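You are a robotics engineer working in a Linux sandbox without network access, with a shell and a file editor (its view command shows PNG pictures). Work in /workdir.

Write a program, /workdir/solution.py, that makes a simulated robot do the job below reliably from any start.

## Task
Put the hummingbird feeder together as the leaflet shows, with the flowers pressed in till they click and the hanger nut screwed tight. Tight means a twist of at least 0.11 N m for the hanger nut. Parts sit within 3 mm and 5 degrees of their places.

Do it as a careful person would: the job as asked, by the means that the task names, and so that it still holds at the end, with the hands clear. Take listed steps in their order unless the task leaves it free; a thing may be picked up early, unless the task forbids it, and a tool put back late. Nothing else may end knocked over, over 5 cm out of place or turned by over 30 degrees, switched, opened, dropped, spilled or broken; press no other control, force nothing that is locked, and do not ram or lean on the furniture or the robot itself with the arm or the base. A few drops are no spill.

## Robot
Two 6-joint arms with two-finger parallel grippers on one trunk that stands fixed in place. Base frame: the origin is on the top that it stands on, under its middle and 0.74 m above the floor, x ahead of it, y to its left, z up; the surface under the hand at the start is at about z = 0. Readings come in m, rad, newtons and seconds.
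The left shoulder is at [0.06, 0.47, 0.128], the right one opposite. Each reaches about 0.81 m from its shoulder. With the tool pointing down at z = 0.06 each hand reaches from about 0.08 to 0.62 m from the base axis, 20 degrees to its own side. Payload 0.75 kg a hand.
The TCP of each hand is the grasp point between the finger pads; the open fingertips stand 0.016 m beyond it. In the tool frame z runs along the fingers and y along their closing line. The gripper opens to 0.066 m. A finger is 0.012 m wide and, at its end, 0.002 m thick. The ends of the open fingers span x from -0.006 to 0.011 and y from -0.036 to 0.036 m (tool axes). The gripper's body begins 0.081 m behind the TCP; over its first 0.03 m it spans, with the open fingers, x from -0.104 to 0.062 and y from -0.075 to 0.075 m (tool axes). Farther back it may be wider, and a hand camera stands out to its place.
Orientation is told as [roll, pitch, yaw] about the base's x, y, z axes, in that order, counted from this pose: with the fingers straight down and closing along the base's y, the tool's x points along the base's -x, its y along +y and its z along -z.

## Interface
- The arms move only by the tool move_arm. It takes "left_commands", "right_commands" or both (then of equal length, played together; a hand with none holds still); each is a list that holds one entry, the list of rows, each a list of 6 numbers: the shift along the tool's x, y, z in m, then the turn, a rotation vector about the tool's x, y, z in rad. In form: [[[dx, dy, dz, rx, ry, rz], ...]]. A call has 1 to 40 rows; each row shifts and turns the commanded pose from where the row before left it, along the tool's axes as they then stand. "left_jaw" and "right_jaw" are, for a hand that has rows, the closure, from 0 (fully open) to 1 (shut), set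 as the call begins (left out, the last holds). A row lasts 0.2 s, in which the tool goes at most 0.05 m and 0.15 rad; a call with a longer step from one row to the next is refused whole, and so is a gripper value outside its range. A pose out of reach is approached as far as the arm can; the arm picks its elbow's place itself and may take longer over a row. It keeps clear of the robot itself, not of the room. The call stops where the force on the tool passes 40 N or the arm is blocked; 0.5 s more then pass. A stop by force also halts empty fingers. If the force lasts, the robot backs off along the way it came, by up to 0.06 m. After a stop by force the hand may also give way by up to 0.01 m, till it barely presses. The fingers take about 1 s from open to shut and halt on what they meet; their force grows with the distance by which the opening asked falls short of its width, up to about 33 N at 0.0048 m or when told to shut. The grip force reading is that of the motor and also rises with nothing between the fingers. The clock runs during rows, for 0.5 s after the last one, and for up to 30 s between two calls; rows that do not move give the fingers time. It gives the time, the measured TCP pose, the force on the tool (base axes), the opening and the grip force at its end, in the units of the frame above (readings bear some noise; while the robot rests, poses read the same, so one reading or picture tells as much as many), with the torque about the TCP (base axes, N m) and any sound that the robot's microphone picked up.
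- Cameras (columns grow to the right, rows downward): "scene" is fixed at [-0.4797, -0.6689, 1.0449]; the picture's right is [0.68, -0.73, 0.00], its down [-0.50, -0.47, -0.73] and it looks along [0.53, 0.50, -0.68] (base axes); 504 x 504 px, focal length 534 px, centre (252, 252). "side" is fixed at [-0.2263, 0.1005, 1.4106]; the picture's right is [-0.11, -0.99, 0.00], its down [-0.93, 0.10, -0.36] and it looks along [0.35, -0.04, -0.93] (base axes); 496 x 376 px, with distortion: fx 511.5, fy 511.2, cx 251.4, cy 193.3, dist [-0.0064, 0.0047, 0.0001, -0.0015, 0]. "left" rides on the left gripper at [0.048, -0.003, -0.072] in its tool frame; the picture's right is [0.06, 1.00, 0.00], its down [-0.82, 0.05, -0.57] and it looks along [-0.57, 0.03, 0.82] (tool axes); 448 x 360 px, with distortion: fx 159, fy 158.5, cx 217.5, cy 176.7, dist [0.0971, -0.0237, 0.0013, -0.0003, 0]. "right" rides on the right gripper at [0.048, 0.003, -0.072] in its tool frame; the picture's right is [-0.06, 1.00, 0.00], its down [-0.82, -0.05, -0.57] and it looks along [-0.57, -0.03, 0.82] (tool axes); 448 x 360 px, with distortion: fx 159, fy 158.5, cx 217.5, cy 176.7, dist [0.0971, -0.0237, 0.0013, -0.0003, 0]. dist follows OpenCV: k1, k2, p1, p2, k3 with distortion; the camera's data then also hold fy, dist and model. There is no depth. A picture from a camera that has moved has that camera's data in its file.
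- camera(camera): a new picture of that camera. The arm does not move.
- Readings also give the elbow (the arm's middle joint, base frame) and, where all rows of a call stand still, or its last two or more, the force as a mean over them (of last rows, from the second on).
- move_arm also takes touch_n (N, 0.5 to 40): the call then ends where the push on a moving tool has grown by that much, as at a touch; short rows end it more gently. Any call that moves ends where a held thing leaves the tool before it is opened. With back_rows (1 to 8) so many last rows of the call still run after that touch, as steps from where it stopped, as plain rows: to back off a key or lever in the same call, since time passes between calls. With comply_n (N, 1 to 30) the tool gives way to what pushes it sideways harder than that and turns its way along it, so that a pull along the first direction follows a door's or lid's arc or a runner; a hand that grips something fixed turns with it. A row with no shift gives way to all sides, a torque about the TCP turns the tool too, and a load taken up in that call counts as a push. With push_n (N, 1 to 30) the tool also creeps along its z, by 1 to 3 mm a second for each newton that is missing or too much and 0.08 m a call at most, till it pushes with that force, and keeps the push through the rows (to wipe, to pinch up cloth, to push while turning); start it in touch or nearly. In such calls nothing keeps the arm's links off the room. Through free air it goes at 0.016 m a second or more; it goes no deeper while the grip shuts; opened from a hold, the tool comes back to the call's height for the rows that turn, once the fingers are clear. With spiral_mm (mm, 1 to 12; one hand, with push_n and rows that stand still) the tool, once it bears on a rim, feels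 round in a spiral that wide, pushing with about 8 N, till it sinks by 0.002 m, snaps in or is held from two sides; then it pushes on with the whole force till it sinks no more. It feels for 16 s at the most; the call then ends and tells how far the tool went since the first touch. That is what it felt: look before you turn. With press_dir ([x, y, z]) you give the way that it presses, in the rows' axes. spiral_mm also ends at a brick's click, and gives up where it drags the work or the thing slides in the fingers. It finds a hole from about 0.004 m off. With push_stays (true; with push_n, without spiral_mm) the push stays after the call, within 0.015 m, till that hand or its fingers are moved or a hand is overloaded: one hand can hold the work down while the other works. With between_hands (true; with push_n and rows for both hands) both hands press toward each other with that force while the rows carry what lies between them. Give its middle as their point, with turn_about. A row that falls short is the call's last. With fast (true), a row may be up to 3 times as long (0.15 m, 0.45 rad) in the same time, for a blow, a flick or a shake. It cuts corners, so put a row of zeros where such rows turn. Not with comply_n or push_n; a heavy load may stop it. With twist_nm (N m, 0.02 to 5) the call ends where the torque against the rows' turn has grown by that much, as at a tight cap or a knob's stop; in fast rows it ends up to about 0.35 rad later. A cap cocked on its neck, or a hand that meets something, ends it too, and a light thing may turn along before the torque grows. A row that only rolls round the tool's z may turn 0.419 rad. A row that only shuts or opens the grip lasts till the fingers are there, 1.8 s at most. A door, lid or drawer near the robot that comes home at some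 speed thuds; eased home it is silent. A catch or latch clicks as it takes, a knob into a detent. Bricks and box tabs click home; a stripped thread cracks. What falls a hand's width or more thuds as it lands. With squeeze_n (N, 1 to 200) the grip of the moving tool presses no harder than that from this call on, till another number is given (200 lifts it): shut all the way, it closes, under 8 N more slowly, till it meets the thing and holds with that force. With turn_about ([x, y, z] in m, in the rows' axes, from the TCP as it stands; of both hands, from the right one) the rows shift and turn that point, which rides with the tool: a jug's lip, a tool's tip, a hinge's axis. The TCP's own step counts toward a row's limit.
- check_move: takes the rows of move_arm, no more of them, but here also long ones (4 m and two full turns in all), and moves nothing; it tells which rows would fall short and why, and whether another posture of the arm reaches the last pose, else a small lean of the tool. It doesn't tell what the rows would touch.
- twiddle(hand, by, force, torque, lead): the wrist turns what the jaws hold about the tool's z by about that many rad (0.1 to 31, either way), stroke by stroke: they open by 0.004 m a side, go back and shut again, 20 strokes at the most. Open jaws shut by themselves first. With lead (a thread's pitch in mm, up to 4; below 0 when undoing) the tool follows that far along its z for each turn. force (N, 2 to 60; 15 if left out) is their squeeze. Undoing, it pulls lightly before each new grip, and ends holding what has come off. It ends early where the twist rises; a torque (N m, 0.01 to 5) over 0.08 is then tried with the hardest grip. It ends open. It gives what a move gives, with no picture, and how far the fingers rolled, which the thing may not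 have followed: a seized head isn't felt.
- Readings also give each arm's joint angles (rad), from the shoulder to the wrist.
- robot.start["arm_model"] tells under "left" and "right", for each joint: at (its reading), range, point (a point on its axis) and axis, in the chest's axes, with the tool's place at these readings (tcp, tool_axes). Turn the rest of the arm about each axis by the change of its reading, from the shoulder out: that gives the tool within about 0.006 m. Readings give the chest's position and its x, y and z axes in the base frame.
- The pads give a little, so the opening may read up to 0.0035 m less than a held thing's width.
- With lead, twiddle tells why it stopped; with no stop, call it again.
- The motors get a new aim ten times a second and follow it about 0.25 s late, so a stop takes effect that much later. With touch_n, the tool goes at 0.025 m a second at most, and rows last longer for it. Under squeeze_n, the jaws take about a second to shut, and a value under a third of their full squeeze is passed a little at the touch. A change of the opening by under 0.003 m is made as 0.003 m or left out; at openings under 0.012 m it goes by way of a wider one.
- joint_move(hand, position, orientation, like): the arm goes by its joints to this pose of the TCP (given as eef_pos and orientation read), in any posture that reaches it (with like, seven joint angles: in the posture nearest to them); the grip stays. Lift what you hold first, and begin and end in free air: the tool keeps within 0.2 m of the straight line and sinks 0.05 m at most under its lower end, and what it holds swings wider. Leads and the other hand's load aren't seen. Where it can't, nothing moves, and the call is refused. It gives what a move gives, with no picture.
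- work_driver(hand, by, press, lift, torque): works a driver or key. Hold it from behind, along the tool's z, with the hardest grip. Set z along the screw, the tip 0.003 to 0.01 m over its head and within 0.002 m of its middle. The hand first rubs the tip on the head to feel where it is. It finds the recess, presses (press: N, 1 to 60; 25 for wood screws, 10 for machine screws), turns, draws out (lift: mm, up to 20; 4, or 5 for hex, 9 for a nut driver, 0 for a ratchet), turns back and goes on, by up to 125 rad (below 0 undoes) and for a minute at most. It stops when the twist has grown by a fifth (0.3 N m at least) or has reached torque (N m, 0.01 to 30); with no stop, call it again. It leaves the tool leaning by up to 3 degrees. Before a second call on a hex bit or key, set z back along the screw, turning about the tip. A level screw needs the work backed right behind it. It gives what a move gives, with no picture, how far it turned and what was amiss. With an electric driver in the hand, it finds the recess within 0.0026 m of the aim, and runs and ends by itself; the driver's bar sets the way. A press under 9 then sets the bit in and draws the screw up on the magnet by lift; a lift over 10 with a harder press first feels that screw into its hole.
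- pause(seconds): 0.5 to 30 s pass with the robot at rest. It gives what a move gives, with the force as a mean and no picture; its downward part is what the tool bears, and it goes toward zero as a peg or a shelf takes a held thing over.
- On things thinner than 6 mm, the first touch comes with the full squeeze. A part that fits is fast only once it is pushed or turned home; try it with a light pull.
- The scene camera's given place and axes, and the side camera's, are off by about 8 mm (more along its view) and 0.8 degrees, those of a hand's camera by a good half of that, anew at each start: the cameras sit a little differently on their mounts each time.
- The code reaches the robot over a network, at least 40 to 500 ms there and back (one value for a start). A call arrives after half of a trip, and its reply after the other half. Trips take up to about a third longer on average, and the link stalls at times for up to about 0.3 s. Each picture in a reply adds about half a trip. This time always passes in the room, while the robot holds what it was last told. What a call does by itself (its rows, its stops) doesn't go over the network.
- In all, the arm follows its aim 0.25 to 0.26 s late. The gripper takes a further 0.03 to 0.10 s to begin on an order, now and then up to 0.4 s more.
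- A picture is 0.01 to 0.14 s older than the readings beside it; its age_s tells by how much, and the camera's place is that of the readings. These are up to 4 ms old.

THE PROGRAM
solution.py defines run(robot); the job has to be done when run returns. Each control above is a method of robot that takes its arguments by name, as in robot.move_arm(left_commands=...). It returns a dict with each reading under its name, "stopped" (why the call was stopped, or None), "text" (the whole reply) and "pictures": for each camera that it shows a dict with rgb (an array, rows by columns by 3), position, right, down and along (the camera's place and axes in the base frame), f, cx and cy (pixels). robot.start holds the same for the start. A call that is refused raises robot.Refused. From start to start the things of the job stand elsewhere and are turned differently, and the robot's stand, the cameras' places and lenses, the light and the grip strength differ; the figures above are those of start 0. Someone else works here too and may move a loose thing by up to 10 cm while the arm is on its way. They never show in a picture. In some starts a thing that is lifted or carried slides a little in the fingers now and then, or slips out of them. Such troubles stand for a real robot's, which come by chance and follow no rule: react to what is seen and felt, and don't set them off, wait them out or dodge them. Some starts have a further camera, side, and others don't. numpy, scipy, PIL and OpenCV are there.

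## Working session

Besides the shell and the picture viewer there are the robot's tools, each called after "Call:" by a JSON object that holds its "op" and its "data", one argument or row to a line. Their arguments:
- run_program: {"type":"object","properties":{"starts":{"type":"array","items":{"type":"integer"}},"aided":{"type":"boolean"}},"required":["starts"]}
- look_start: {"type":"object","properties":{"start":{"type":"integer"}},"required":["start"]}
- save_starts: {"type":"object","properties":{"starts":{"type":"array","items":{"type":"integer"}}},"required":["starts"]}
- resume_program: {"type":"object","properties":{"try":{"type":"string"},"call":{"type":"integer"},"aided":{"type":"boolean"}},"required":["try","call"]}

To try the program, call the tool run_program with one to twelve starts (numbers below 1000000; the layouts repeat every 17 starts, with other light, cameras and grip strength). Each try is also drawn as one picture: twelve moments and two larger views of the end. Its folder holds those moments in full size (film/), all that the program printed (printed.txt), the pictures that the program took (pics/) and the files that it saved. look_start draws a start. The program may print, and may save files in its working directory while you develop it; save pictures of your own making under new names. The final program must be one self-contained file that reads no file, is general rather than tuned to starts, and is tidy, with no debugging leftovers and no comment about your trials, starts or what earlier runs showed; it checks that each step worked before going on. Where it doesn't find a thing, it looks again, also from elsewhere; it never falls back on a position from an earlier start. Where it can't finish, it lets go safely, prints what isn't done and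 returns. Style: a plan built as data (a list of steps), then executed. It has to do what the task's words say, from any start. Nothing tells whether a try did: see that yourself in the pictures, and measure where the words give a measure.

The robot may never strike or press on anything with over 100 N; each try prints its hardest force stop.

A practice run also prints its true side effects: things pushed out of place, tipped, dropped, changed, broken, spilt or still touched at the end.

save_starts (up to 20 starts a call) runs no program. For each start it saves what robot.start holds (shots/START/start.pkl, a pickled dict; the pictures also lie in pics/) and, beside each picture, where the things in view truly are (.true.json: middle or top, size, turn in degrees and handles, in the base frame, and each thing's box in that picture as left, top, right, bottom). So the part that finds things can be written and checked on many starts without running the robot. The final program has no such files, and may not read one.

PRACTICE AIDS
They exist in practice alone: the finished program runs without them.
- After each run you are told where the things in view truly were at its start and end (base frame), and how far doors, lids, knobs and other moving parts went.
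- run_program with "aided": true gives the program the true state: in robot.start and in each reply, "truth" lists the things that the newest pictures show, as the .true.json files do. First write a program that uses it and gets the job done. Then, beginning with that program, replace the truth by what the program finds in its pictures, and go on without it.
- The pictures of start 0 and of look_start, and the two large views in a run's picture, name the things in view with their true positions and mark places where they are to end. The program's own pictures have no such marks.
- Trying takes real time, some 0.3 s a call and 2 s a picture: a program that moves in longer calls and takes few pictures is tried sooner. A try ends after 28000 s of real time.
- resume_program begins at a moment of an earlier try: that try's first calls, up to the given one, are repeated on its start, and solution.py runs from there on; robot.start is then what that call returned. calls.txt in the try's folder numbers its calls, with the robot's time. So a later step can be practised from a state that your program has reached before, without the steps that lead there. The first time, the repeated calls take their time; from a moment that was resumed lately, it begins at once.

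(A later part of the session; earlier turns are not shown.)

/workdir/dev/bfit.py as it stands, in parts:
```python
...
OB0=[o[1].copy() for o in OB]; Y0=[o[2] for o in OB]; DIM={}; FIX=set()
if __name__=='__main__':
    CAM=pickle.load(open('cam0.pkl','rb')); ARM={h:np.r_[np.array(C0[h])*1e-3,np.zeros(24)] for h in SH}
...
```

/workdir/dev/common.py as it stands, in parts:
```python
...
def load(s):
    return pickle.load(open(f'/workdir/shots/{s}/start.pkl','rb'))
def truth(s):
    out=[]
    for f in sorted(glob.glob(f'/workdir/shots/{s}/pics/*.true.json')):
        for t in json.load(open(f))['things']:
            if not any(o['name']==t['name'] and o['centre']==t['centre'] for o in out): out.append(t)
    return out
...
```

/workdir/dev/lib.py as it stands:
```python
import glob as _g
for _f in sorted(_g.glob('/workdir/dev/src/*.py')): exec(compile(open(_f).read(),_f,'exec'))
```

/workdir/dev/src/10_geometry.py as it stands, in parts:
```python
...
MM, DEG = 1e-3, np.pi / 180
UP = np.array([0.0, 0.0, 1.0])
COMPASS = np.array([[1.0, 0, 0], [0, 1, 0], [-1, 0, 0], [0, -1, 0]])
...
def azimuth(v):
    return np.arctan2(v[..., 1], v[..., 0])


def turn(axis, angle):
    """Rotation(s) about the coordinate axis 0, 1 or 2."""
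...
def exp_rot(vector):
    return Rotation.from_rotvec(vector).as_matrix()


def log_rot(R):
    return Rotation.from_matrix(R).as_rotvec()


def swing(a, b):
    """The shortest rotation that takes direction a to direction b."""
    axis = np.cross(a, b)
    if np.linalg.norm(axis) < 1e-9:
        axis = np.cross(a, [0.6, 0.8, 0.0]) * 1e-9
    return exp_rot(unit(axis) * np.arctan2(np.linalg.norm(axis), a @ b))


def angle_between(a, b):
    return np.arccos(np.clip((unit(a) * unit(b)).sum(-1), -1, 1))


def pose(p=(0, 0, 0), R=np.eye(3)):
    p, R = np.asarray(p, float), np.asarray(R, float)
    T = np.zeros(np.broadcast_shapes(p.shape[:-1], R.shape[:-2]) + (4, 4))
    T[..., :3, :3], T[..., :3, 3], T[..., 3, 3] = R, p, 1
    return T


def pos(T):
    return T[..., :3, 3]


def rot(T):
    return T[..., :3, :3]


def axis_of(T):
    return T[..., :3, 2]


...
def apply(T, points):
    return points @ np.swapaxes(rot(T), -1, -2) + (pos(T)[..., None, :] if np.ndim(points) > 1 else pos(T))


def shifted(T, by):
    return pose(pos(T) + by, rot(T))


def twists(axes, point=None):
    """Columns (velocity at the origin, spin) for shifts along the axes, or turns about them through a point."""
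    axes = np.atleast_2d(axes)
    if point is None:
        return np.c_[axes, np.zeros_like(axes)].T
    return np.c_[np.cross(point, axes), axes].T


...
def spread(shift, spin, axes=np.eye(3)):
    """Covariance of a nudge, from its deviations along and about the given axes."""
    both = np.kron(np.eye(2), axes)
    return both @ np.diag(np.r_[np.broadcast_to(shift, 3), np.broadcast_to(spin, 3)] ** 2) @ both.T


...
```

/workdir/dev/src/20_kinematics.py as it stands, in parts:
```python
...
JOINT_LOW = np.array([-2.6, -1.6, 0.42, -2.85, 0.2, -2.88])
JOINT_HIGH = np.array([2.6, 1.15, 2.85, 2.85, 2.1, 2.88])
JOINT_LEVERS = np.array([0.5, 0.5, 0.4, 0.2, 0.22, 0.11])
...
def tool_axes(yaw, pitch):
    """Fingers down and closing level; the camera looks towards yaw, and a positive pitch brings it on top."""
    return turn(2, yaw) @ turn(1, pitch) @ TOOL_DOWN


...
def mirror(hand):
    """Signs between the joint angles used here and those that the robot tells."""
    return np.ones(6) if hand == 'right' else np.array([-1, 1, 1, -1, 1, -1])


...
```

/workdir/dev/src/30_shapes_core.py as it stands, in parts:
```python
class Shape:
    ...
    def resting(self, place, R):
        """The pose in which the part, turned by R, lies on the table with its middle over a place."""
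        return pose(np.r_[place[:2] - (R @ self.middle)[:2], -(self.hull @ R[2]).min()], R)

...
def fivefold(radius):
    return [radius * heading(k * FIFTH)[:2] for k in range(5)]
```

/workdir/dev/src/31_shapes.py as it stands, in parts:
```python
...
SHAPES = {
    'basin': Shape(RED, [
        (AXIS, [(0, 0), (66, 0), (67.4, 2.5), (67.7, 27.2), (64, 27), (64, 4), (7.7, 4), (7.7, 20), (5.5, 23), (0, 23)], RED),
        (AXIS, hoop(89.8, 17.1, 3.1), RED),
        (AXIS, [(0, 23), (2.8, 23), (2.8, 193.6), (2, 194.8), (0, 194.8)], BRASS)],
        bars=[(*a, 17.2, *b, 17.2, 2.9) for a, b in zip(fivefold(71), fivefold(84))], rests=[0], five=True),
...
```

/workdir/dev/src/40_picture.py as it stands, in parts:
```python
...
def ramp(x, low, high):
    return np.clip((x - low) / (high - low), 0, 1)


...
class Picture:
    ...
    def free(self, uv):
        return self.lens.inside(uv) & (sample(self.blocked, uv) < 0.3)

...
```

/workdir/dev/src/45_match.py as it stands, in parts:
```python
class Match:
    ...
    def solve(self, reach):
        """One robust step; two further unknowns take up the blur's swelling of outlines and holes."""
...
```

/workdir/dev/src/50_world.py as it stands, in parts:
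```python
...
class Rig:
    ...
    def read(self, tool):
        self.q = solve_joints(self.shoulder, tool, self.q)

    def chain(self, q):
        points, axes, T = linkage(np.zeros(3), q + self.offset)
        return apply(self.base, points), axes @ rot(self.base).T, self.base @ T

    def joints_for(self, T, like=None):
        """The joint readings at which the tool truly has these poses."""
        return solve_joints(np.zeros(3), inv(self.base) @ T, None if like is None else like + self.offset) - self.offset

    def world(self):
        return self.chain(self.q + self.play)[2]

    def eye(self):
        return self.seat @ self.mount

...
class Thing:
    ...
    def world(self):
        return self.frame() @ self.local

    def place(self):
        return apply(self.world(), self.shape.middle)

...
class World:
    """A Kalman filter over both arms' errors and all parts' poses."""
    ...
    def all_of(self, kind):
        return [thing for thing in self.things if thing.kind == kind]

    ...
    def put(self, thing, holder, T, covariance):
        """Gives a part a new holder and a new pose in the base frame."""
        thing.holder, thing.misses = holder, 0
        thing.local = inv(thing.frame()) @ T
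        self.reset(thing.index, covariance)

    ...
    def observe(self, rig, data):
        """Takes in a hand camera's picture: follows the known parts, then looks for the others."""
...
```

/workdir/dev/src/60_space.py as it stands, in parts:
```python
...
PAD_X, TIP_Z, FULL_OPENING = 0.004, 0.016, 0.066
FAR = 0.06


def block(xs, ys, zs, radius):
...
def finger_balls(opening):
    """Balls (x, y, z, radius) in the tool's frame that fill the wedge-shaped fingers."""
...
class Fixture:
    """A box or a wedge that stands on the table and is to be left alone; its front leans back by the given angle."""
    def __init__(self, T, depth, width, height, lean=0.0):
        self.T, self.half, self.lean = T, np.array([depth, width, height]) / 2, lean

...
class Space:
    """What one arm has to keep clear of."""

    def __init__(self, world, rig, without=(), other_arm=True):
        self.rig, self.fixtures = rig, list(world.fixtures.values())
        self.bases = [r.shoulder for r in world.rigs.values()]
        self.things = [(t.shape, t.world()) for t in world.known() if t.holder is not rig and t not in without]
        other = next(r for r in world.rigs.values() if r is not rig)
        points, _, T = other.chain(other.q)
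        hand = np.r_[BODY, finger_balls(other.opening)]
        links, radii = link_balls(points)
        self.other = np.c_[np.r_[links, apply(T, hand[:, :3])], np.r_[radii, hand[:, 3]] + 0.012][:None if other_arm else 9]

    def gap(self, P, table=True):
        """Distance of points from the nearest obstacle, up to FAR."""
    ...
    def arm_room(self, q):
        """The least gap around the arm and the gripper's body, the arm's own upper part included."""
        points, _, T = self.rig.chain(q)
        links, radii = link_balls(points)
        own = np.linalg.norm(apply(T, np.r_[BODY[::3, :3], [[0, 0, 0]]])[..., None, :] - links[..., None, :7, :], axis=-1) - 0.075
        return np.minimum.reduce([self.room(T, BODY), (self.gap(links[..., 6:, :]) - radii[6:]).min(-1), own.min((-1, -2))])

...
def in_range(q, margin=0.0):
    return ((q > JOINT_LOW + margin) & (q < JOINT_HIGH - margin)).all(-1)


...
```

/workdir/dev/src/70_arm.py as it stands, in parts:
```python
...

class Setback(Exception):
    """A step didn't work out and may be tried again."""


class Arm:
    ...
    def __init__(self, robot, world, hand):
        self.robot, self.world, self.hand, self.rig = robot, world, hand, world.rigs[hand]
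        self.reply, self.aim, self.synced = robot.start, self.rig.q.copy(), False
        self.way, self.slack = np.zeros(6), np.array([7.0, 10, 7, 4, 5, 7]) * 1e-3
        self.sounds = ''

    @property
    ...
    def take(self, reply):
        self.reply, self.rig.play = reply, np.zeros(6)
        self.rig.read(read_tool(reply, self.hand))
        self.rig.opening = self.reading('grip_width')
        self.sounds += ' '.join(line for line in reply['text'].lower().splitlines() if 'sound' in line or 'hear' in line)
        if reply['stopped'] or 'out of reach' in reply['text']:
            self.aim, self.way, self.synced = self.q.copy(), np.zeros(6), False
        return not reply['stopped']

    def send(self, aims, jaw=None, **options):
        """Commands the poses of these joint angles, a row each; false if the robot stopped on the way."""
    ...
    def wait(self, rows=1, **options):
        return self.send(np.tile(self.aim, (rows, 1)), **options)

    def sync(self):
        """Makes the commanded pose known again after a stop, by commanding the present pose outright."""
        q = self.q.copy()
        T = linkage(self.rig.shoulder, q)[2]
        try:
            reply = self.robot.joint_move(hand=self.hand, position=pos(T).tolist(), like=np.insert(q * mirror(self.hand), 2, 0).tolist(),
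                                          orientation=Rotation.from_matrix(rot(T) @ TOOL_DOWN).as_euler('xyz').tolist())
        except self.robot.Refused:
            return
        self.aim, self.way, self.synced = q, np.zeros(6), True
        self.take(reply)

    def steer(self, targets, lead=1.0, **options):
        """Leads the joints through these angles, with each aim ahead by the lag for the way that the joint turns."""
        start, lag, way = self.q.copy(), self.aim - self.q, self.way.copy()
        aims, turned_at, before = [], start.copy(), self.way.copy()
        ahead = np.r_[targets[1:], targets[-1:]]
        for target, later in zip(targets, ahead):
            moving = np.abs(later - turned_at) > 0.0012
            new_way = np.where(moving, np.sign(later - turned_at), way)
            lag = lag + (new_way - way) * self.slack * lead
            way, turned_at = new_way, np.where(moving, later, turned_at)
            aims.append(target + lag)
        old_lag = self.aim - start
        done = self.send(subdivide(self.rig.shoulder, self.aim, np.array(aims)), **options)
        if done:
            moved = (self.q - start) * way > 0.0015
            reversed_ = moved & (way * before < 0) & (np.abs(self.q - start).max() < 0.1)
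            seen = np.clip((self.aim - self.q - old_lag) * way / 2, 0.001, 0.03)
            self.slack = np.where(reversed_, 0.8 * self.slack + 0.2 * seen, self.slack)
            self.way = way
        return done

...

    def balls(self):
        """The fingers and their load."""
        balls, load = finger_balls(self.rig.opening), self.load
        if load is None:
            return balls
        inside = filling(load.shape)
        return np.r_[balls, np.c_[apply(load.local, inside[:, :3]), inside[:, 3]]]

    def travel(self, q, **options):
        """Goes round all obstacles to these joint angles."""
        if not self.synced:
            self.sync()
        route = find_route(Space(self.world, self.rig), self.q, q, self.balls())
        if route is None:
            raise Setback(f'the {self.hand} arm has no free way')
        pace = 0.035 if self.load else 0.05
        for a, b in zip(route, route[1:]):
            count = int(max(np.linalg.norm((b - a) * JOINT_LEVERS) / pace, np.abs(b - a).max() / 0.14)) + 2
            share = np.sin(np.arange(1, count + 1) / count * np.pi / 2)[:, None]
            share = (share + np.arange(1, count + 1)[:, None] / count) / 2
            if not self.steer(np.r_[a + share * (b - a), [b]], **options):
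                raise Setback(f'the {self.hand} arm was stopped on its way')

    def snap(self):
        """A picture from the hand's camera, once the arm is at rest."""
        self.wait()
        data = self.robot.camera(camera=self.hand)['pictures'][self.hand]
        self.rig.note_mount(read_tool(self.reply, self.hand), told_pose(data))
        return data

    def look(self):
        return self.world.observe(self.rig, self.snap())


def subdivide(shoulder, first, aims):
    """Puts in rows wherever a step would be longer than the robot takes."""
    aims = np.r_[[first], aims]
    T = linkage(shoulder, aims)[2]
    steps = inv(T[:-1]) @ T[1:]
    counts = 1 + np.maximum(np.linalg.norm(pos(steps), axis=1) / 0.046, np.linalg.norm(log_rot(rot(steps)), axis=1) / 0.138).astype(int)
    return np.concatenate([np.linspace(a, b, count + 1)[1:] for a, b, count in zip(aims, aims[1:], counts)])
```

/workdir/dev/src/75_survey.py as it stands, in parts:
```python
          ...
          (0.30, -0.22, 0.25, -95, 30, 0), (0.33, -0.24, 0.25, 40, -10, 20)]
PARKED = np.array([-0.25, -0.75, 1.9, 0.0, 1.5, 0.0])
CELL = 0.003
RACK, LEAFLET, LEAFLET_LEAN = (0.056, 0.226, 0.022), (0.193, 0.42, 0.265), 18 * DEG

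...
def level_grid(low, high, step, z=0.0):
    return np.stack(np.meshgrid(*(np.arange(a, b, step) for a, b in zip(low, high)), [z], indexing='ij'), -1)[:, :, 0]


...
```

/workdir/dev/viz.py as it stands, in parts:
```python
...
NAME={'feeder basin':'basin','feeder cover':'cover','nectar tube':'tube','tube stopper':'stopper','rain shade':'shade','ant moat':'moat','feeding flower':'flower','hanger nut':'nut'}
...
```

View /workdir/dev/g1.png

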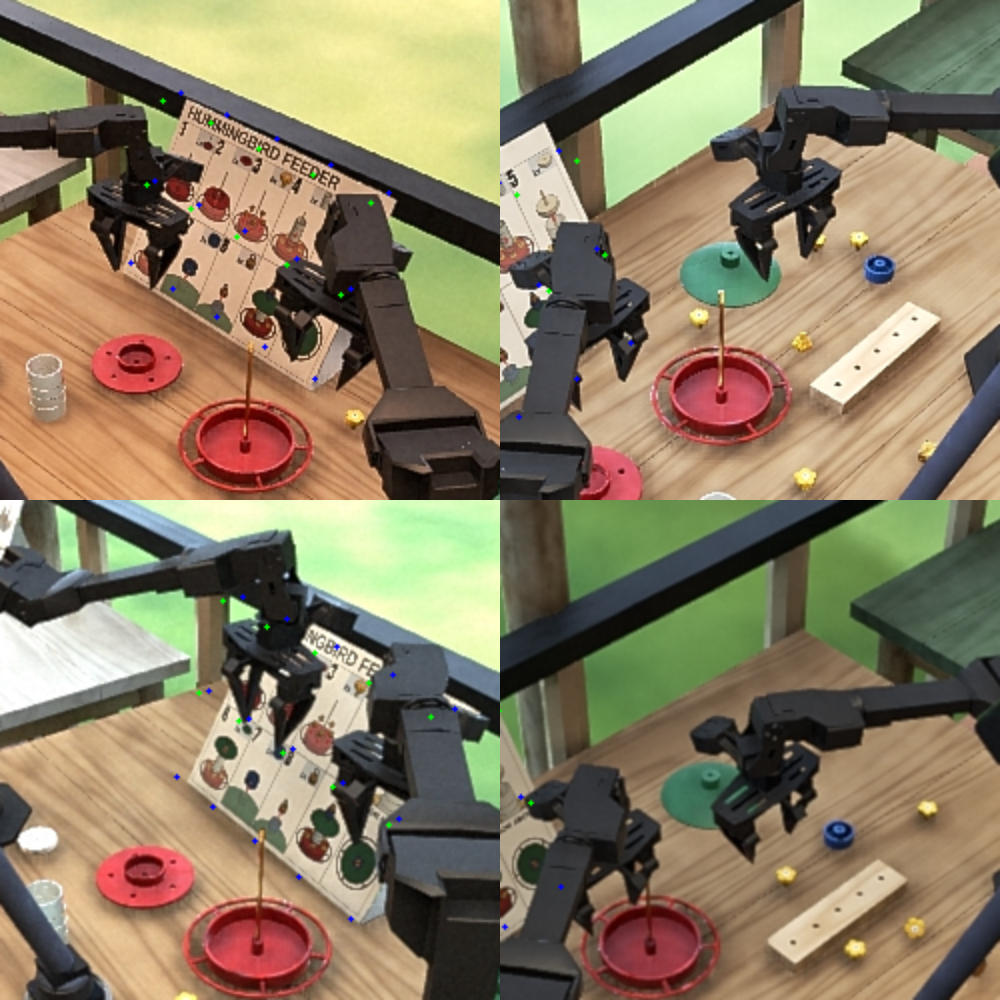

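```bash
cd /workdir/dev; sed -i 's/(0.193, 0.42, 0.265), 18 \* DEG/(0.193, 0.42, 0.265), 23 * DEG/' src/75_survey.py
python3 - <<'EOF'
s=open('src/60_space.py').read()
s=s.replace('''    def __init__(self, world, rig, without=(), other_arm=True):
''','''    def __init__(self, world, rig, without=(), parked=False):
''')
s=s.replace("points, _, T = other.chain(other.q)","points, _, T = other.chain(PARKED * mirror(other.hand) if parked else other.q)")
s=s.replace("np.r_[radii, hand[:, 3]] + 0.012][:None if other_arm else 9]","np.r_[radii, hand[:, 3]] + 0.012]")
s=s.replace("FAR = 0.06\n","FAR = 0.06\nPARKED = np.array([-0.25, -0.75, 1.9, 0.0, 1.5, 0.0])\n")
open('src/60_space.py','w').write(s)
s=open('src/75_survey.py').read()
s=s.replace("PARKED = np.array([-0.25, -0.75, 1.9, 0.0, 1.5, 0.0])\n","")
open('src/75_survey.py','w').write(s)

s=open('src/70_arm.py').read()
a=s.index("    def steer("); b=s.index("    def balls(")
s=s[:a]+'''    def steer(self, targets, lead=1.0, free=True, **options):
        """Leads the joints through these angles, with each aim ahead by the lag for the way that the joint turns."""
        lag, way, turned_at, aims = self.aim - self.q, np.zeros(6), self.q.copy(), []
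        for target, later in zip(targets, np.r_[targets[1:], targets[-1:]]):
            moving = np.abs(later - turned_at) > 0.0012
            way, turned_at = np.where(moving, np.sign(later - turned_at), way), np.where(moving, later, turned_at)
            aims.append(target + np.where(way != 0, self.sag + way * self.slack * lead, lag))
        done = self.send(subdivide(self.rig.shoulder, self.aim, np.array(aims)), **options)
        if done and free:
            short = np.clip(targets[-1] - self.q, -0.012, 0.012) * (way != 0)
            self.sag = np.clip(self.sag + 0.4 * short, USUAL_SAG - 0.02, USUAL_SAG + 0.02)
            self.slack = np.clip(self.slack + 0.1 * short * way, 0.4 * USUAL_SLACK, 2 * USUAL_SLACK)
        return done

    def miss(self, goal, point=np.zeros(3)):
        """The shift and the turn that would take a point of the tool to where a goal pose has it."""
        return np.r_[apply(goal, point) - apply(self.tool, point), log_rot(rot(goal) @ rot(self.tool).T)]

    def settle(self, goal, within=MM, point=np.zeros(3), tries=8):
        """Corrects with as little motion of the joints as will do, till a point of the tool is in its place."""
        weights = np.array([1, 1, 0.6, 0.04, 0.04, 0.02])
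        for _ in range(tries):
            off = self.miss(goal, point) * weights
            if np.linalg.norm(off) < within:
                return True
            points, axes, T = self.rig.chain(self.q)
            J = twists(axes, points - apply(T, point)) * weights[:, None]
            if not self.steer((self.q + np.linalg.solve(J.T @ J + 1e-4 * np.eye(6), J.T @ off))[None], lead=0.9):
                raise Setback(f'the {self.hand} hand met something')
        return False

    def line(self, goal, step=0.012, **options):
        """Moves the tool straight to a pose, about a step a row and gently at the end."""
        T = self.tool
        spin = log_rot(rot(goal) @ rot(T).T)
        share = easing(max(np.linalg.norm(pos(goal) - pos(T)) / step, np.linalg.norm(spin) / 0.1))
        targets = self.rig.joints_for(pose(pos(T) + share * (pos(goal) - pos(T)), exp_rot(share * spin) @ rot(T)), self.q)
        return self.steer(targets, **options)

    def open(self, opening=FULL_OPENING):
        if abs(opening - self.rig.opening) > 0.003:
            self.wait(2 + int(abs(opening - self.rig.opening) / 0.015), jaw=1 - opening / FULL_OPENING)

    def shut(self):
        self.wait(3 + int(self.rig.opening / 0.02), jaw=1)

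'''+s[b:]
s=s.replace('''            count = int(max(np.linalg.norm((b - a) * JOINT_LEVERS) / pace, np.abs(b - a).max() / 0.14)) + 2
            share = np.sin(np.arange(1, count + 1) / count * np.pi / 2)[:, None]
            share = (share + np.arange(1, count + 1)[:, None] / count) / 2
            if not self.steer(np.r_[a + share * (b - a), [b]], **options):
''','''            share = easing(max(np.linalg.norm((b - a) * JOINT_LEVERS) / pace, np.abs(b - a).max() / 0.14))
            if not self.steer(a + share * (b - a), **options):
''')
s=s.replace('''def subdivide(''','''def easing(steps):
    """Shares of a way, about so many steps long, that slow down towards its end."""
    pace = np.r_[0.5, np.ones(int(steps)), [0.5, 0.2] if steps > 1 else []]
    return np.cumsum(pace)[:, None] / pace.sum()


def subdivide(''')
s=s.replace("        self.way, self.slack = np.zeros(6), np.array([7.0, 10, 7, 4, 5, 7]) * 1e-3\n        self.sounds = ''\n","        self.sag, self.slack, self.sounds = USUAL_SAG.copy(), USUAL_SLACK.copy(), ''\n")
s=s.replace("self.aim, self.way, self.synced = self.q.copy(), np.zeros(6), False","self.aim, self.synced = self.q.copy(), False")
s=s.replace("self.aim, self.way, self.synced = q, np.zeros(6), True","self.aim, self.synced = q, True")
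s=s.replace("class Setback(Exception):","USUAL_SAG, USUAL_SLACK = np.array([[0, -11, -10, 0, 0, 0], [7, 8, 9, 4, 5, 7]]) * 1e-3\n\n\nclass Setback(Exception):")
s=s.replace("        return self.world.observe(self.rig, self.snap())","        self.picture = self.world.observe(self.rig, self.snap())\n        return self.picture")
s=s.replace("self.reply, self.aim, self.synced = robot.start, self.rig.q.copy(), False","self.reply, self.aim, self.synced, self.picture = robot.start, self.rig.q.copy(), False, None")
open('src/70_arm.py','w').write(s)

open('src/80_grasps.py','w').write('''# ---------------------------------------------------------------- choosing grasps

PAD = np.array([PAD_X, 0, 0.011])
SPINS, LEANS = np.arange(30) * 12 * DEG, np.arange(-30, 30) * 6 * DEG
STAND_OFF, LIFT = 0.045, 0.045
ROD_TOP = SHAPES['basin'].height


@dataclass
class Fit:
    """How a part is gripped, and how it goes on the feeder; lengths in m along its axis."""
    grip: float
    width: float
    seat: float = 0.0
    mouth: float = 0.0
    leans: tuple = (-56, 48)


FITS = {
    'cover': Fit(0.023, 0.056, seat=0.0199, mouth=0.0073, leans=(-50, 50)),
    'flower': Fit(0.021, 0.0255, seat=-0.0038, leans=(-120, 120)),
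    'tube': Fit(0.062, 0.05, seat=0.0329),
    'stopper': Fit(0.012, 0.054, seat=0.1106),
    'shade': Fit(0.033, 0.0273, seat=0.1126, mouth=0.015, leans=(-50, 50)),
    'moat': Fit(0.012, 0.0435, seat=0.1537),
    'nut': Fit(0.009, 0.0277, seat=0.1758, leans=(-1, 1)),
}


def tilt_of(T):
    return angle_between(axis_of(T), UP)


def squared(thing):
    """A loose part's pose, as upright or upside down as it is meant, or else with its y level."""
    T, tilt = thing.world(), tilt_of(thing.world())
    if np.sin(tilt) > 0.4:
        return pose(pos(T), turn(2, azimuth(axis_of(T))) @ turn(1, tilt))
    return pose(pos(T), swing(axis_of(T), UP * np.sign(np.cos(tilt))) @ rot(T))


def gripping(kind, frames):
    """The tool's poses, by frame of the part and by lean from its axis; the fingertips stay off the table."""
    R = rot(frames)[:, None] @ tool_axes(0, LEANS)
    tools = pose(apply(frames, UP * FITS[kind].grip)[:, None] - R @ PAD, R)
    lowest = apply(tools, np.array([[-0.002, 0, TIP_Z], [0.010, 0, TIP_Z]]))[..., 2].min(-1)
    return shifted(tools, UP * np.maximum(0.0015 - lowest, 0)[..., None])


def spun(T):
    return T @ pose(R=turn(2, SPINS))


def backed(T, by=STAND_OFF):
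    return T @ pose(-UP * by)


def opening_for(kind):
    return min(FITS[kind].width + 0.022, FULL_OPENING)


def rate(space, tools, heights, opening):
    """How good tool poses are to come down to from these heights and to back out of; -inf where they won't do."""
    pitch = np.arctan2(tools[..., 2, 0], -tools[..., 2, 2])
    usable = (np.abs(tools[..., 2, 1]) < 0.12) & (pitch > -58 * DEG) & (pitch < 56 * DEG)
    merit = np.full(usable.shape, -np.inf)
    T = tools[usable]
    path = np.stack([backed(T), T] + [shifted(T, UP * height) for height in heights], 1)
    q = space.rig.joints_for(path)
    reached = in_range(q, 0.03).all(1) & (np.abs(np.diff(q, axis=1)) < 1.2).all((1, 2))
    usable[usable], q, path = reached, q[reached], path[reached]
    if len(q):
        body, fingers = space.arm_room(q).min(1), space.room(path, finger_balls(opening)[::2], table=False).min(1)
        ease = ramp(np.minimum(q - JOINT_LOW, JOINT_HIGH - q).min(1), 0, [0.3, 0.3, 0.5, 0.2, 0.5, 0.2]).prod(-1)
        merit[usable] = np.where((body > 0.005) & (fingers > 0.0005),
                                 ramp(body, 0, 0.025) ** 0.5 + ramp(fingers, 0, 0.012) ** 0.5 + ease ** 0.5, -np.inf)
    return merit


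@dataclass
class Seat:
    """Poses in which a part may be let go, and how far above them it starts to come down."""
    frames: np.ndarray
    rise: float
    final: bool = True

    def rate(self, space, kind, tools):
        return rate(space, tools, np.linspace(0, self.rise, 2 + int(self.rise / 0.035))[1:], opening_for(kind) - 0.008)


def pick_merits(world, rig, thing, frame):
    """The tool's poses for taking a part that lies in this frame, by spin and lean, and their merits."""
    tools = gripping(thing.kind, spun(frame))
    merit = rate(Space(world, rig, [thing], parked=True), tools, [LIFT], opening_for(thing.kind))
    return tools, merit


def seat_merits(world, rig, thing, seat):
    """The merits of putting a part in a seat, by the seat's frame and the lean of the grasp."""
    merit = seat.rate(Space(world, rig, [thing], parked=True), thing.kind, gripping(thing.kind, seat.frames))
    low, high = np.array(FITS[thing.kind].leans) * DEG
    return np.where((LEANS > low) & (LEANS < high) | (not seat.final), merit, -np.inf)


def paired(kind, picks, puts):
    """The merit of each pick together with the best put that its grasp allows; the cover keeps its turn to the basin."""
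    if kind == 'cover':
        return picks + np.tile(puts.reshape(-1, 6, len(LEANS)).max(0), (5, 1))
    return picks + puts.max(0)


def best_pick(world, thing, seat):
    """The hand and the tool's pose that take a part to a seat in one go, if any; near the present pose is better."""
    best = (-np.inf, None, None)
    for hand, rig in world.rigs.items():
        tools, picks = pick_merits(world, rig, thing, squared(thing))
        if np.isfinite(picks).any():
            way = np.linalg.norm((rig.joints_for(backed(tools)) - rig.q) * JOINT_LEVERS, axis=-1)
            merit = paired(thing.kind, picks, seat_merits(world, rig, thing, seat)) - 0.5 * np.sqrt(way)
            if merit.max() > best[0]:
                best = merit.max(), hand, tools[np.unravel_index(merit.argmax(), merit.shape)]
    return best


def free_spots(world, thing, count=10):
    """Roomy places on the table, well apart from each other."""
    P = level_grid([0.1, -0.42], [0.52, 0.43], 0.02, 0.012).reshape(-1, 3)
    space = Space(world, world.rigs['left'], [thing], parked=True)
    room = np.minimum.reduce([space.gap(P + thing.shape.radius * side, table=False) for side in COMPASS])
    spots = []
    for k in np.argsort(-np.minimum(room, 0.05) + 0.05 * np.linalg.norm(P - [0.25, 0, 0], axis=1)):
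        if room[k] > 0.018 and all(np.linalg.norm(P[k] - spot) > 0.07 for spot in spots):
            spots.append(P[k])
    return spots[:count]


def best_stopover(world, thing, seat):
    """A seat on the table from which a part gets on better: turned towards upright, or in reach of the other hand."""
    shape, stages = thing.shape, []
    finishes = {hand: seat_merits(world, rig, thing, seat) for hand, rig in world.rigs.items()}
    upside_down = tilt_of(thing.world()) > 150 * DEG
    for spot in free_spots(world, thing):
        upright = shape.resting(spot, np.eye(3))
        onward = max(paired('', pick_merits(world, rig, thing, upright)[1], finishes[hand]).max() for hand, rig in world.rigs.items())
        frames = np.array([shape.resting(spot, turn(2, spin) @ turn(1, 84 * DEG * upside_down)) for spin in SPINS])
        if upside_down:
            frames = np.r_[frames, frames @ pose(R=turn(2, np.pi))]
        stopover = Seat(frames, LIFT, final=False)
        stages.append((max(onward, -9) + best_pick(world, thing, stopover)[0], stopover))
    return max(stages, key=lambda stage: stage[0], default=(0, None))[1]


def seat_of(world, kind):
    """Where a part goes on the feeder; a flower stops short by as much as the fingers need."""
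    if kind == 'flower':
        cover = world['cover'].world()
        holes = [cover @ pose(np.r_[hole * MM, FITS[kind].seat + FLOWER_SHORT]) for hole in fivefold(48)]
        taken = [pos(flower.world()) for flower in world.all_of(kind) if flower.holder is world['cover']]
        return Seat(np.concatenate([spun(T) for T in holes if all(np.linalg.norm(pos(T) - p) > 0.02 for p in taken)]), 0.025)
    height = ROD_TOP - 0.002 if kind == 'nut' else FITS[kind].seat
    return Seat(spun(world['basin'].world() @ pose(UP * height)), ROD_TOP + 0.012 - height)


FLOWER_SHORT = 0.0055
''')
EOF
cat > t9.py <<'EOF'
from common import *
import time,sys
exec(open('lib.py').read()); exec(open('viz.py').read())
def true_world(s):
    W=World(load(s)); free=list(W.things)
    for h,r in W.rigs.items(): r.q=PARKED*mirror(h)
    for o in truth(s):
        k=NAME.get(o['name']); c=np.array(o['centre'])
        if k:
            t=next(t for t in free if t.kind==k); free.remove(t)
            R=turn(2,o['yaw']*DEG)@turn(1,o['tilt']*DEG)
            W.put(t,None,t.shape.resting(c,R),spread(1e-3,.01))
        elif 'leaf' in o['name']: W.fixtures['leaflet']=Fixture(pose(c*[1,1,0],turn(2,(o['yaw']+90)*DEG)),*LEAFLET,LEAFLET_LEAN)
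        elif 'rack' in o['name']: W.fixtures['rack']=Fixture(pose(c*[1,1,0],turn(2,(o['yaw']+90)*DEG)),*RACK)
    return W
if __name__=='__main__':
  for s in range(int(sys.argv[1]),int(sys.argv[2])):
    W=true_world(s); out=[]; t0=time.time()
    for t in [W['cover']]+W.all_of('flower')+[W[k] for k in('tube','stopper','shade','moat','nut')]:
        if not t.known: out.append(t.kind+' unknown'); continue
        txt=t.kind
        for n in range(3):
            seat=seat_of(W,t.kind); m,h,T=best_pick(W,t,seat)
            if h: break
            so=best_stopover(W,t,seat); m2,h2,T=best_pick(W,t,so)
            txt+=' via %s%s'%(h2 and h2[0],np.round(pos(so.frames[0])[:2],2))
            if not h2: break
            W.put(t,None,so.frames[0],spread(1e-3,.01))
        if not h: out.append(txt+' NONE'); continue
        txt+=' %s %.1f p%.0f'%(h[0],m,np.arctan2(T[2,0],-T[2,2])/DEG)
        M=seat_merits(W,W.rigs[h],t,seat); F=seat.frames[np.argmax(M.max(1))]
        W.put(t,W['cover'] if t.kind=='flower' else W['basin'],F,spread(1e-3,.01)); out.append(txt)
    print(s,np.round(W['basin'].place()[:2],2),'%.0fs'%(time.time()-t0),'; '.join(out),flush=True)
EOF
(python3 t9.py 0 9 > o1.txt 2>&1 &) ; python3 t9.py 9 17 > o2.txt 2>&1; sleep 20; cat o1.txt o2.txt
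```

```text
Traceback (most recent call last):
  File "/workdir/dev/t9.py", line 23, in <module>
    seat=seat_of(W,t.kind); m,h,T=best_pick(W,t,seat)
                                  ~~~~~~~~~^^^^^^^^^^
  File "/workdir/dev/src/80_grasps.py", line 116, in best_pick
    tools, picks = pick_merits(world, rig, thing, squared(thing))
                   ~~~~~~~~~~~^^^^^^^^^^^^^^^^^^^^^^^^^^^^^^^^^^^
  File "/workdir/dev/src/80_grasps.py", line 94, in pick_merits
    merit = rate(Space(world, rig, [thing], parked=True), tools, [LIFT], opening_for(thing.kind))
  File "/workdir/dev/src/80_grasps.py", line 74, in rate
    ease = ramp(np.minimum(q - JOINT_LOW, JOINT_HIGH - q).min(1), 0, [0.3, 0.3, 0.5, 0.2, 0.5, 0.2]).prod(-1)
           ~~~~^^^^^^^^^^^^^^^^^^^^^^^^^^^^^^^^^^^^^^^^^^^^^^^^^^^^^^^^^^^^^^^^^^^^^^^^^^^^^^^^^^^^^
  File "/workdir/dev/src/40_picture.py", line 7, in ramp
    return np.clip((x - low) / (high - low), 0, 1)
                                ~~~~~^~~~~
TypeError: unsupported operand type(s) for -: 'list' and 'int'
Traceback (most recent call last):
  File "/workdir/dev/t9.py", line 23, in <module>
    seat=seat_of(W,t.kind); m,h,T=best_pick(W,t,seat)
                                  ~~~~~~~~~^^^^^^^^^^
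  File "/workdir/dev/src/80_grasps.py", line 116, in best_pick
    tools, picks = pick_merits(world, rig, thing, squared(thing))
                   ~~~~~~~~~~~^^^^^^^^^^^^^^^^^^^^^^^^^^^^^^^^^^^
  File "/workdir/dev/src/80_grasps.py", line 94, in pick_merits
    merit = rate(Space(world, rig, [thing], parked=True), tools, [LIFT], opening_for(thing.kind))
  File "/workdir/dev/src/80_grasps.py", line 74, in rate
    ease = ramp(np.minimum(q - JOINT_LOW, JOINT_HIGH - q).min(1), 0, [0.3, 0.3, 0.5, 0.2, 0.5, 0.2]).prod(-1)
           ~~~~^^^^^^^^^^^^^^^^^^^^^^^^^^^^^^^^^^^^^^^^^^^^^^^^^^^^^^^^^^^^^^^^^^^^^^^^^^^^^^^^^^^^^
  File "/workdir/dev/src/40_picture.py", line 7, in ramp
    return np.clip((x - low) / (high - low), 0, 1)
                                ~~~~~^~~~~
TypeError: unsupported operand type(s) for -: 'list' and 'int'
```

```bash
cd /workdir/dev; sed -i 's/return np.clip((x - low) \/ (high - low), 0, 1)/return np.clip((x - low) \/ np.subtract(high, low, dtype=np.float32), 0, 1)/' src/40_picture.py
export OMP_NUM_THREADS=1 OPENBLAS_NUM_THREADS=1; python3 t9.py 0 9 > o1.txt 2>&1 & python3 t9.py 9 17 > o2.txt 2>&1; wait; cat o1.txt o2.txt | sed 's/flower/f/g'
```

```text
0 [0.36 0.02] 19s cover l 5.5 p42; f r 5.1 p24; f r 5.1 p24; f r 5.1 p36; f r 5.0 p-48; f via r[0.2 0. ] l 5.1 p24; tube l 5.6 p-42; stopper l 5.2 p36; shade r 5.6 p-30; moat r 5.6 p30; nut via r[ 0.16 -0.14] via r[ 0.16 -0.06] via r[ 0.16 -0.06] NONE
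1 [ 0.36 -0.14] 14s cover r 5.1 p42; f r 5.1 p24; f r 5.2 p24; f r 5.2 p24; f r 5.1 p24; f via r[ 0.19 -0.12] via None[0.26 0.  ] NONE; tube r 5.5 p-48; stopper l 5.0 p-48; shade r 5.6 p-12; moat r 5.7 p-6; nut via r[0.14 0.02] r 5.2 p0
2 [0.29 0.02] 16s cover l 5.5 p42; f r 5.2 p24; f r 5.2 p24; f r 5.1 p24; f r 4.8 p30; f via r[ 0.14 -0.04] l 5.1 p24; tube l 5.6 p-42; stopper l 5.2 p-30; shade r 5.6 p24; moat r 5.5 p36; nut via r[ 0.32 -0.14] via r[ 0.32 -0.14] via r[ 0.32 -0.14] NONE
3 [ 0.39 -0.06] 16s cover l 5.3 p42; f r 5.2 p24; f r 5.2 p24; f r 5.2 p30; f r 4.7 p-42; f r 4.1 p24; tube l 5.6 p-54; stopper l 5.2 p-42; shade r 5.6 p-18; moat r 5.5 p36; nut via r[ 0.2  -0.06] via r[0.24 0.  ] via l[0.24 0.  ] NONE
4 [0.27 0.03] 6s cover l 5.4 p48; f r 5.1 p24; f r 5.1 p24; f r 4.9 p24; f r 4.8 p30; f l 4.6 p-42; tube l 5.5 p-42; stopper l 5.2 p-30; shade r 5.6 p24; moat r 5.7 p-18; nut via r[ 0.14 -0.08] l 4.8 p-0
5 [0.33 0.03] 16s cover l 5.4 p42; f r 5.1 p36; f r 5.1 p24; f r 5.1 p36; f r 5.0 p-42; f via r[ 0.18 -0.02] l 5.1 p24; tube l 5.4 p42; stopper l 5.2 p-30; shade r 5.6 p-30; moat r 5.7 p24; nut via r[ 0.38 -0.12] via r[ 0.38 -0.12] via r[ 0.38 -0.12] NONE
6 [ 0.25 -0.03] 7s cover l 5.4 p42; f r 5.1 p24; f r 5.2 p24; f r 5.1 p24; f r 5.0 p36; f r 4.6 p-12; tube l 5.6 p-48; stopper l 5.1 p42; shade r 5.6 p-12; moat r 5.7 p-12; nut via r[ 0.3  -0.18] r 5.1 p-0
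7 [0.37 0.02] 19s cover l 5.5 p42; f via r[ 0.29 -0.12] r 5.0 p30; f r 5.1 p24; f r 5.2 p30; f l 5.1 p24; f r 5.0 p-48; tube l 5.6 p-42; stopper l 5.2 p-30; shade r 5.6 p-30; moat r 5.6 p30; nut via r[ 0.3  -0.12] via r[ 0.3  -0.12] via r[ 0.3  -0.12] NONE
8 [0.36 0.06] 6s cover l 5.5 p42; f l 5.1 p24; f l 5.1 p24; f r 5.2 p24; f r 5.2 p24; f l 3.9 p-42; tube l 5.5 p-42; stopper l 5.2 p-30; shade r 5.5 p42; moat r 5.6 p36; nut via None[0.18 0.06] NONE
9 [0.38 0.13] 7s cover l 5.5 p42; f l 5.1 p24; f r 5.2 p36; f r 5.1 p42; f l 4.0 p-42; f l 5.1 p30; tube l 5.6 p-42; stopper l 5.2 p-30; shade r 5.2 p48; moat r 5.4 p-48; nut via r[0.18 0.1 ] l 5.3 p-0
10 [0.35 0.04] 14s cover l 5.5 p42; f l 5.1 p24; f r 5.2 p42; f r 5.1 p24; f r 5.1 p-42; f r 4.9 p42; tube l 5.6 p-42; stopper l 5.2 p-30; shade r 5.6 p-30; moat r 5.6 p36; nut via r[ 0.36 -0.12] via r[ 0.36 -0.12] via r[ 0.36 -0.12] NONE
11 [0.38 0.02] 6s cover l 5.4 p42; f l 5.1 p24; f r 5.2 p24; f r 5.1 p24; f r 5.2 p36; f r 4.9 p17; tube l 5.6 p-42; stopper l 5.2 p-30; shade r 5.5 p-30; moat r 5.6 p30; nut via None[0.22 0.  ] NONE
12 [0.4  0.06] 16s cover l 5.4 p48; f l 5.1 p24; f r 5.1 p24; f r 5.2 p24; f r 4.1 p-42; f r 4.1 p24; tube l 5.6 p-42; stopper l 5.2 p-30; shade r 5.6 p42; moat r 5.6 p-42; nut via r[0.14 0.02] via l[ 0.18 -0.04] via r[ 0.18 -0.04] NONE
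13 [ 0.34 -0.05] 6s cover l 5.4 p42; f r 5.2 p36; f r 5.1 p24; f r 5.2 p24; f r 5.0 p36; f r 4.4 p-18; tube l 5.6 p-42; stopper l 5.2 p-30; shade r 5.6 p-12; moat r 5.6 p36; nut via None[0.2  0.04] NONE
14 [0.36 0.06] 6s cover l 5.5 p42; f r 5.1 p24; f r 5.1 p24; f r 5.1 p-42; f r 3.8 p24; f l 5.0 p24; tube l 5.6 p-42; stopper l 5.2 p-48; shade r 5.5 p-36; moat r 5.6 p36; nut via r[0.12 0.12] l 4.6 p-0
15 [0.34 0.13] 15s cover l 5.5 p42; f l 5.1 p24; f r 5.1 p24; f r 5.0 p36; f r 4.3 p-42; f via r[ 0.35 -0.04] via None[0.16 0.  ] NONE; tube l 5.6 p-42; stopper l 5.2 p-42; shade r 5.4 p48; moat r 5.6 p-48; nut via None[0.16 0.  ] NONE
16 [0.41 0.12] 9s cover l 5.5 p42; f l 5.1 p24; f l 5.1 p24; f r 5.1 p36; f via r[0.16 0.02] l 5.0 p24; f l 4.2 p12; tube l 5.6 p-42; stopper l 5.2 p-30; shade r 5.1 p-48; moat r 4.7 p42; nut via r[0.16 0.14] l 4.9 p-0
```

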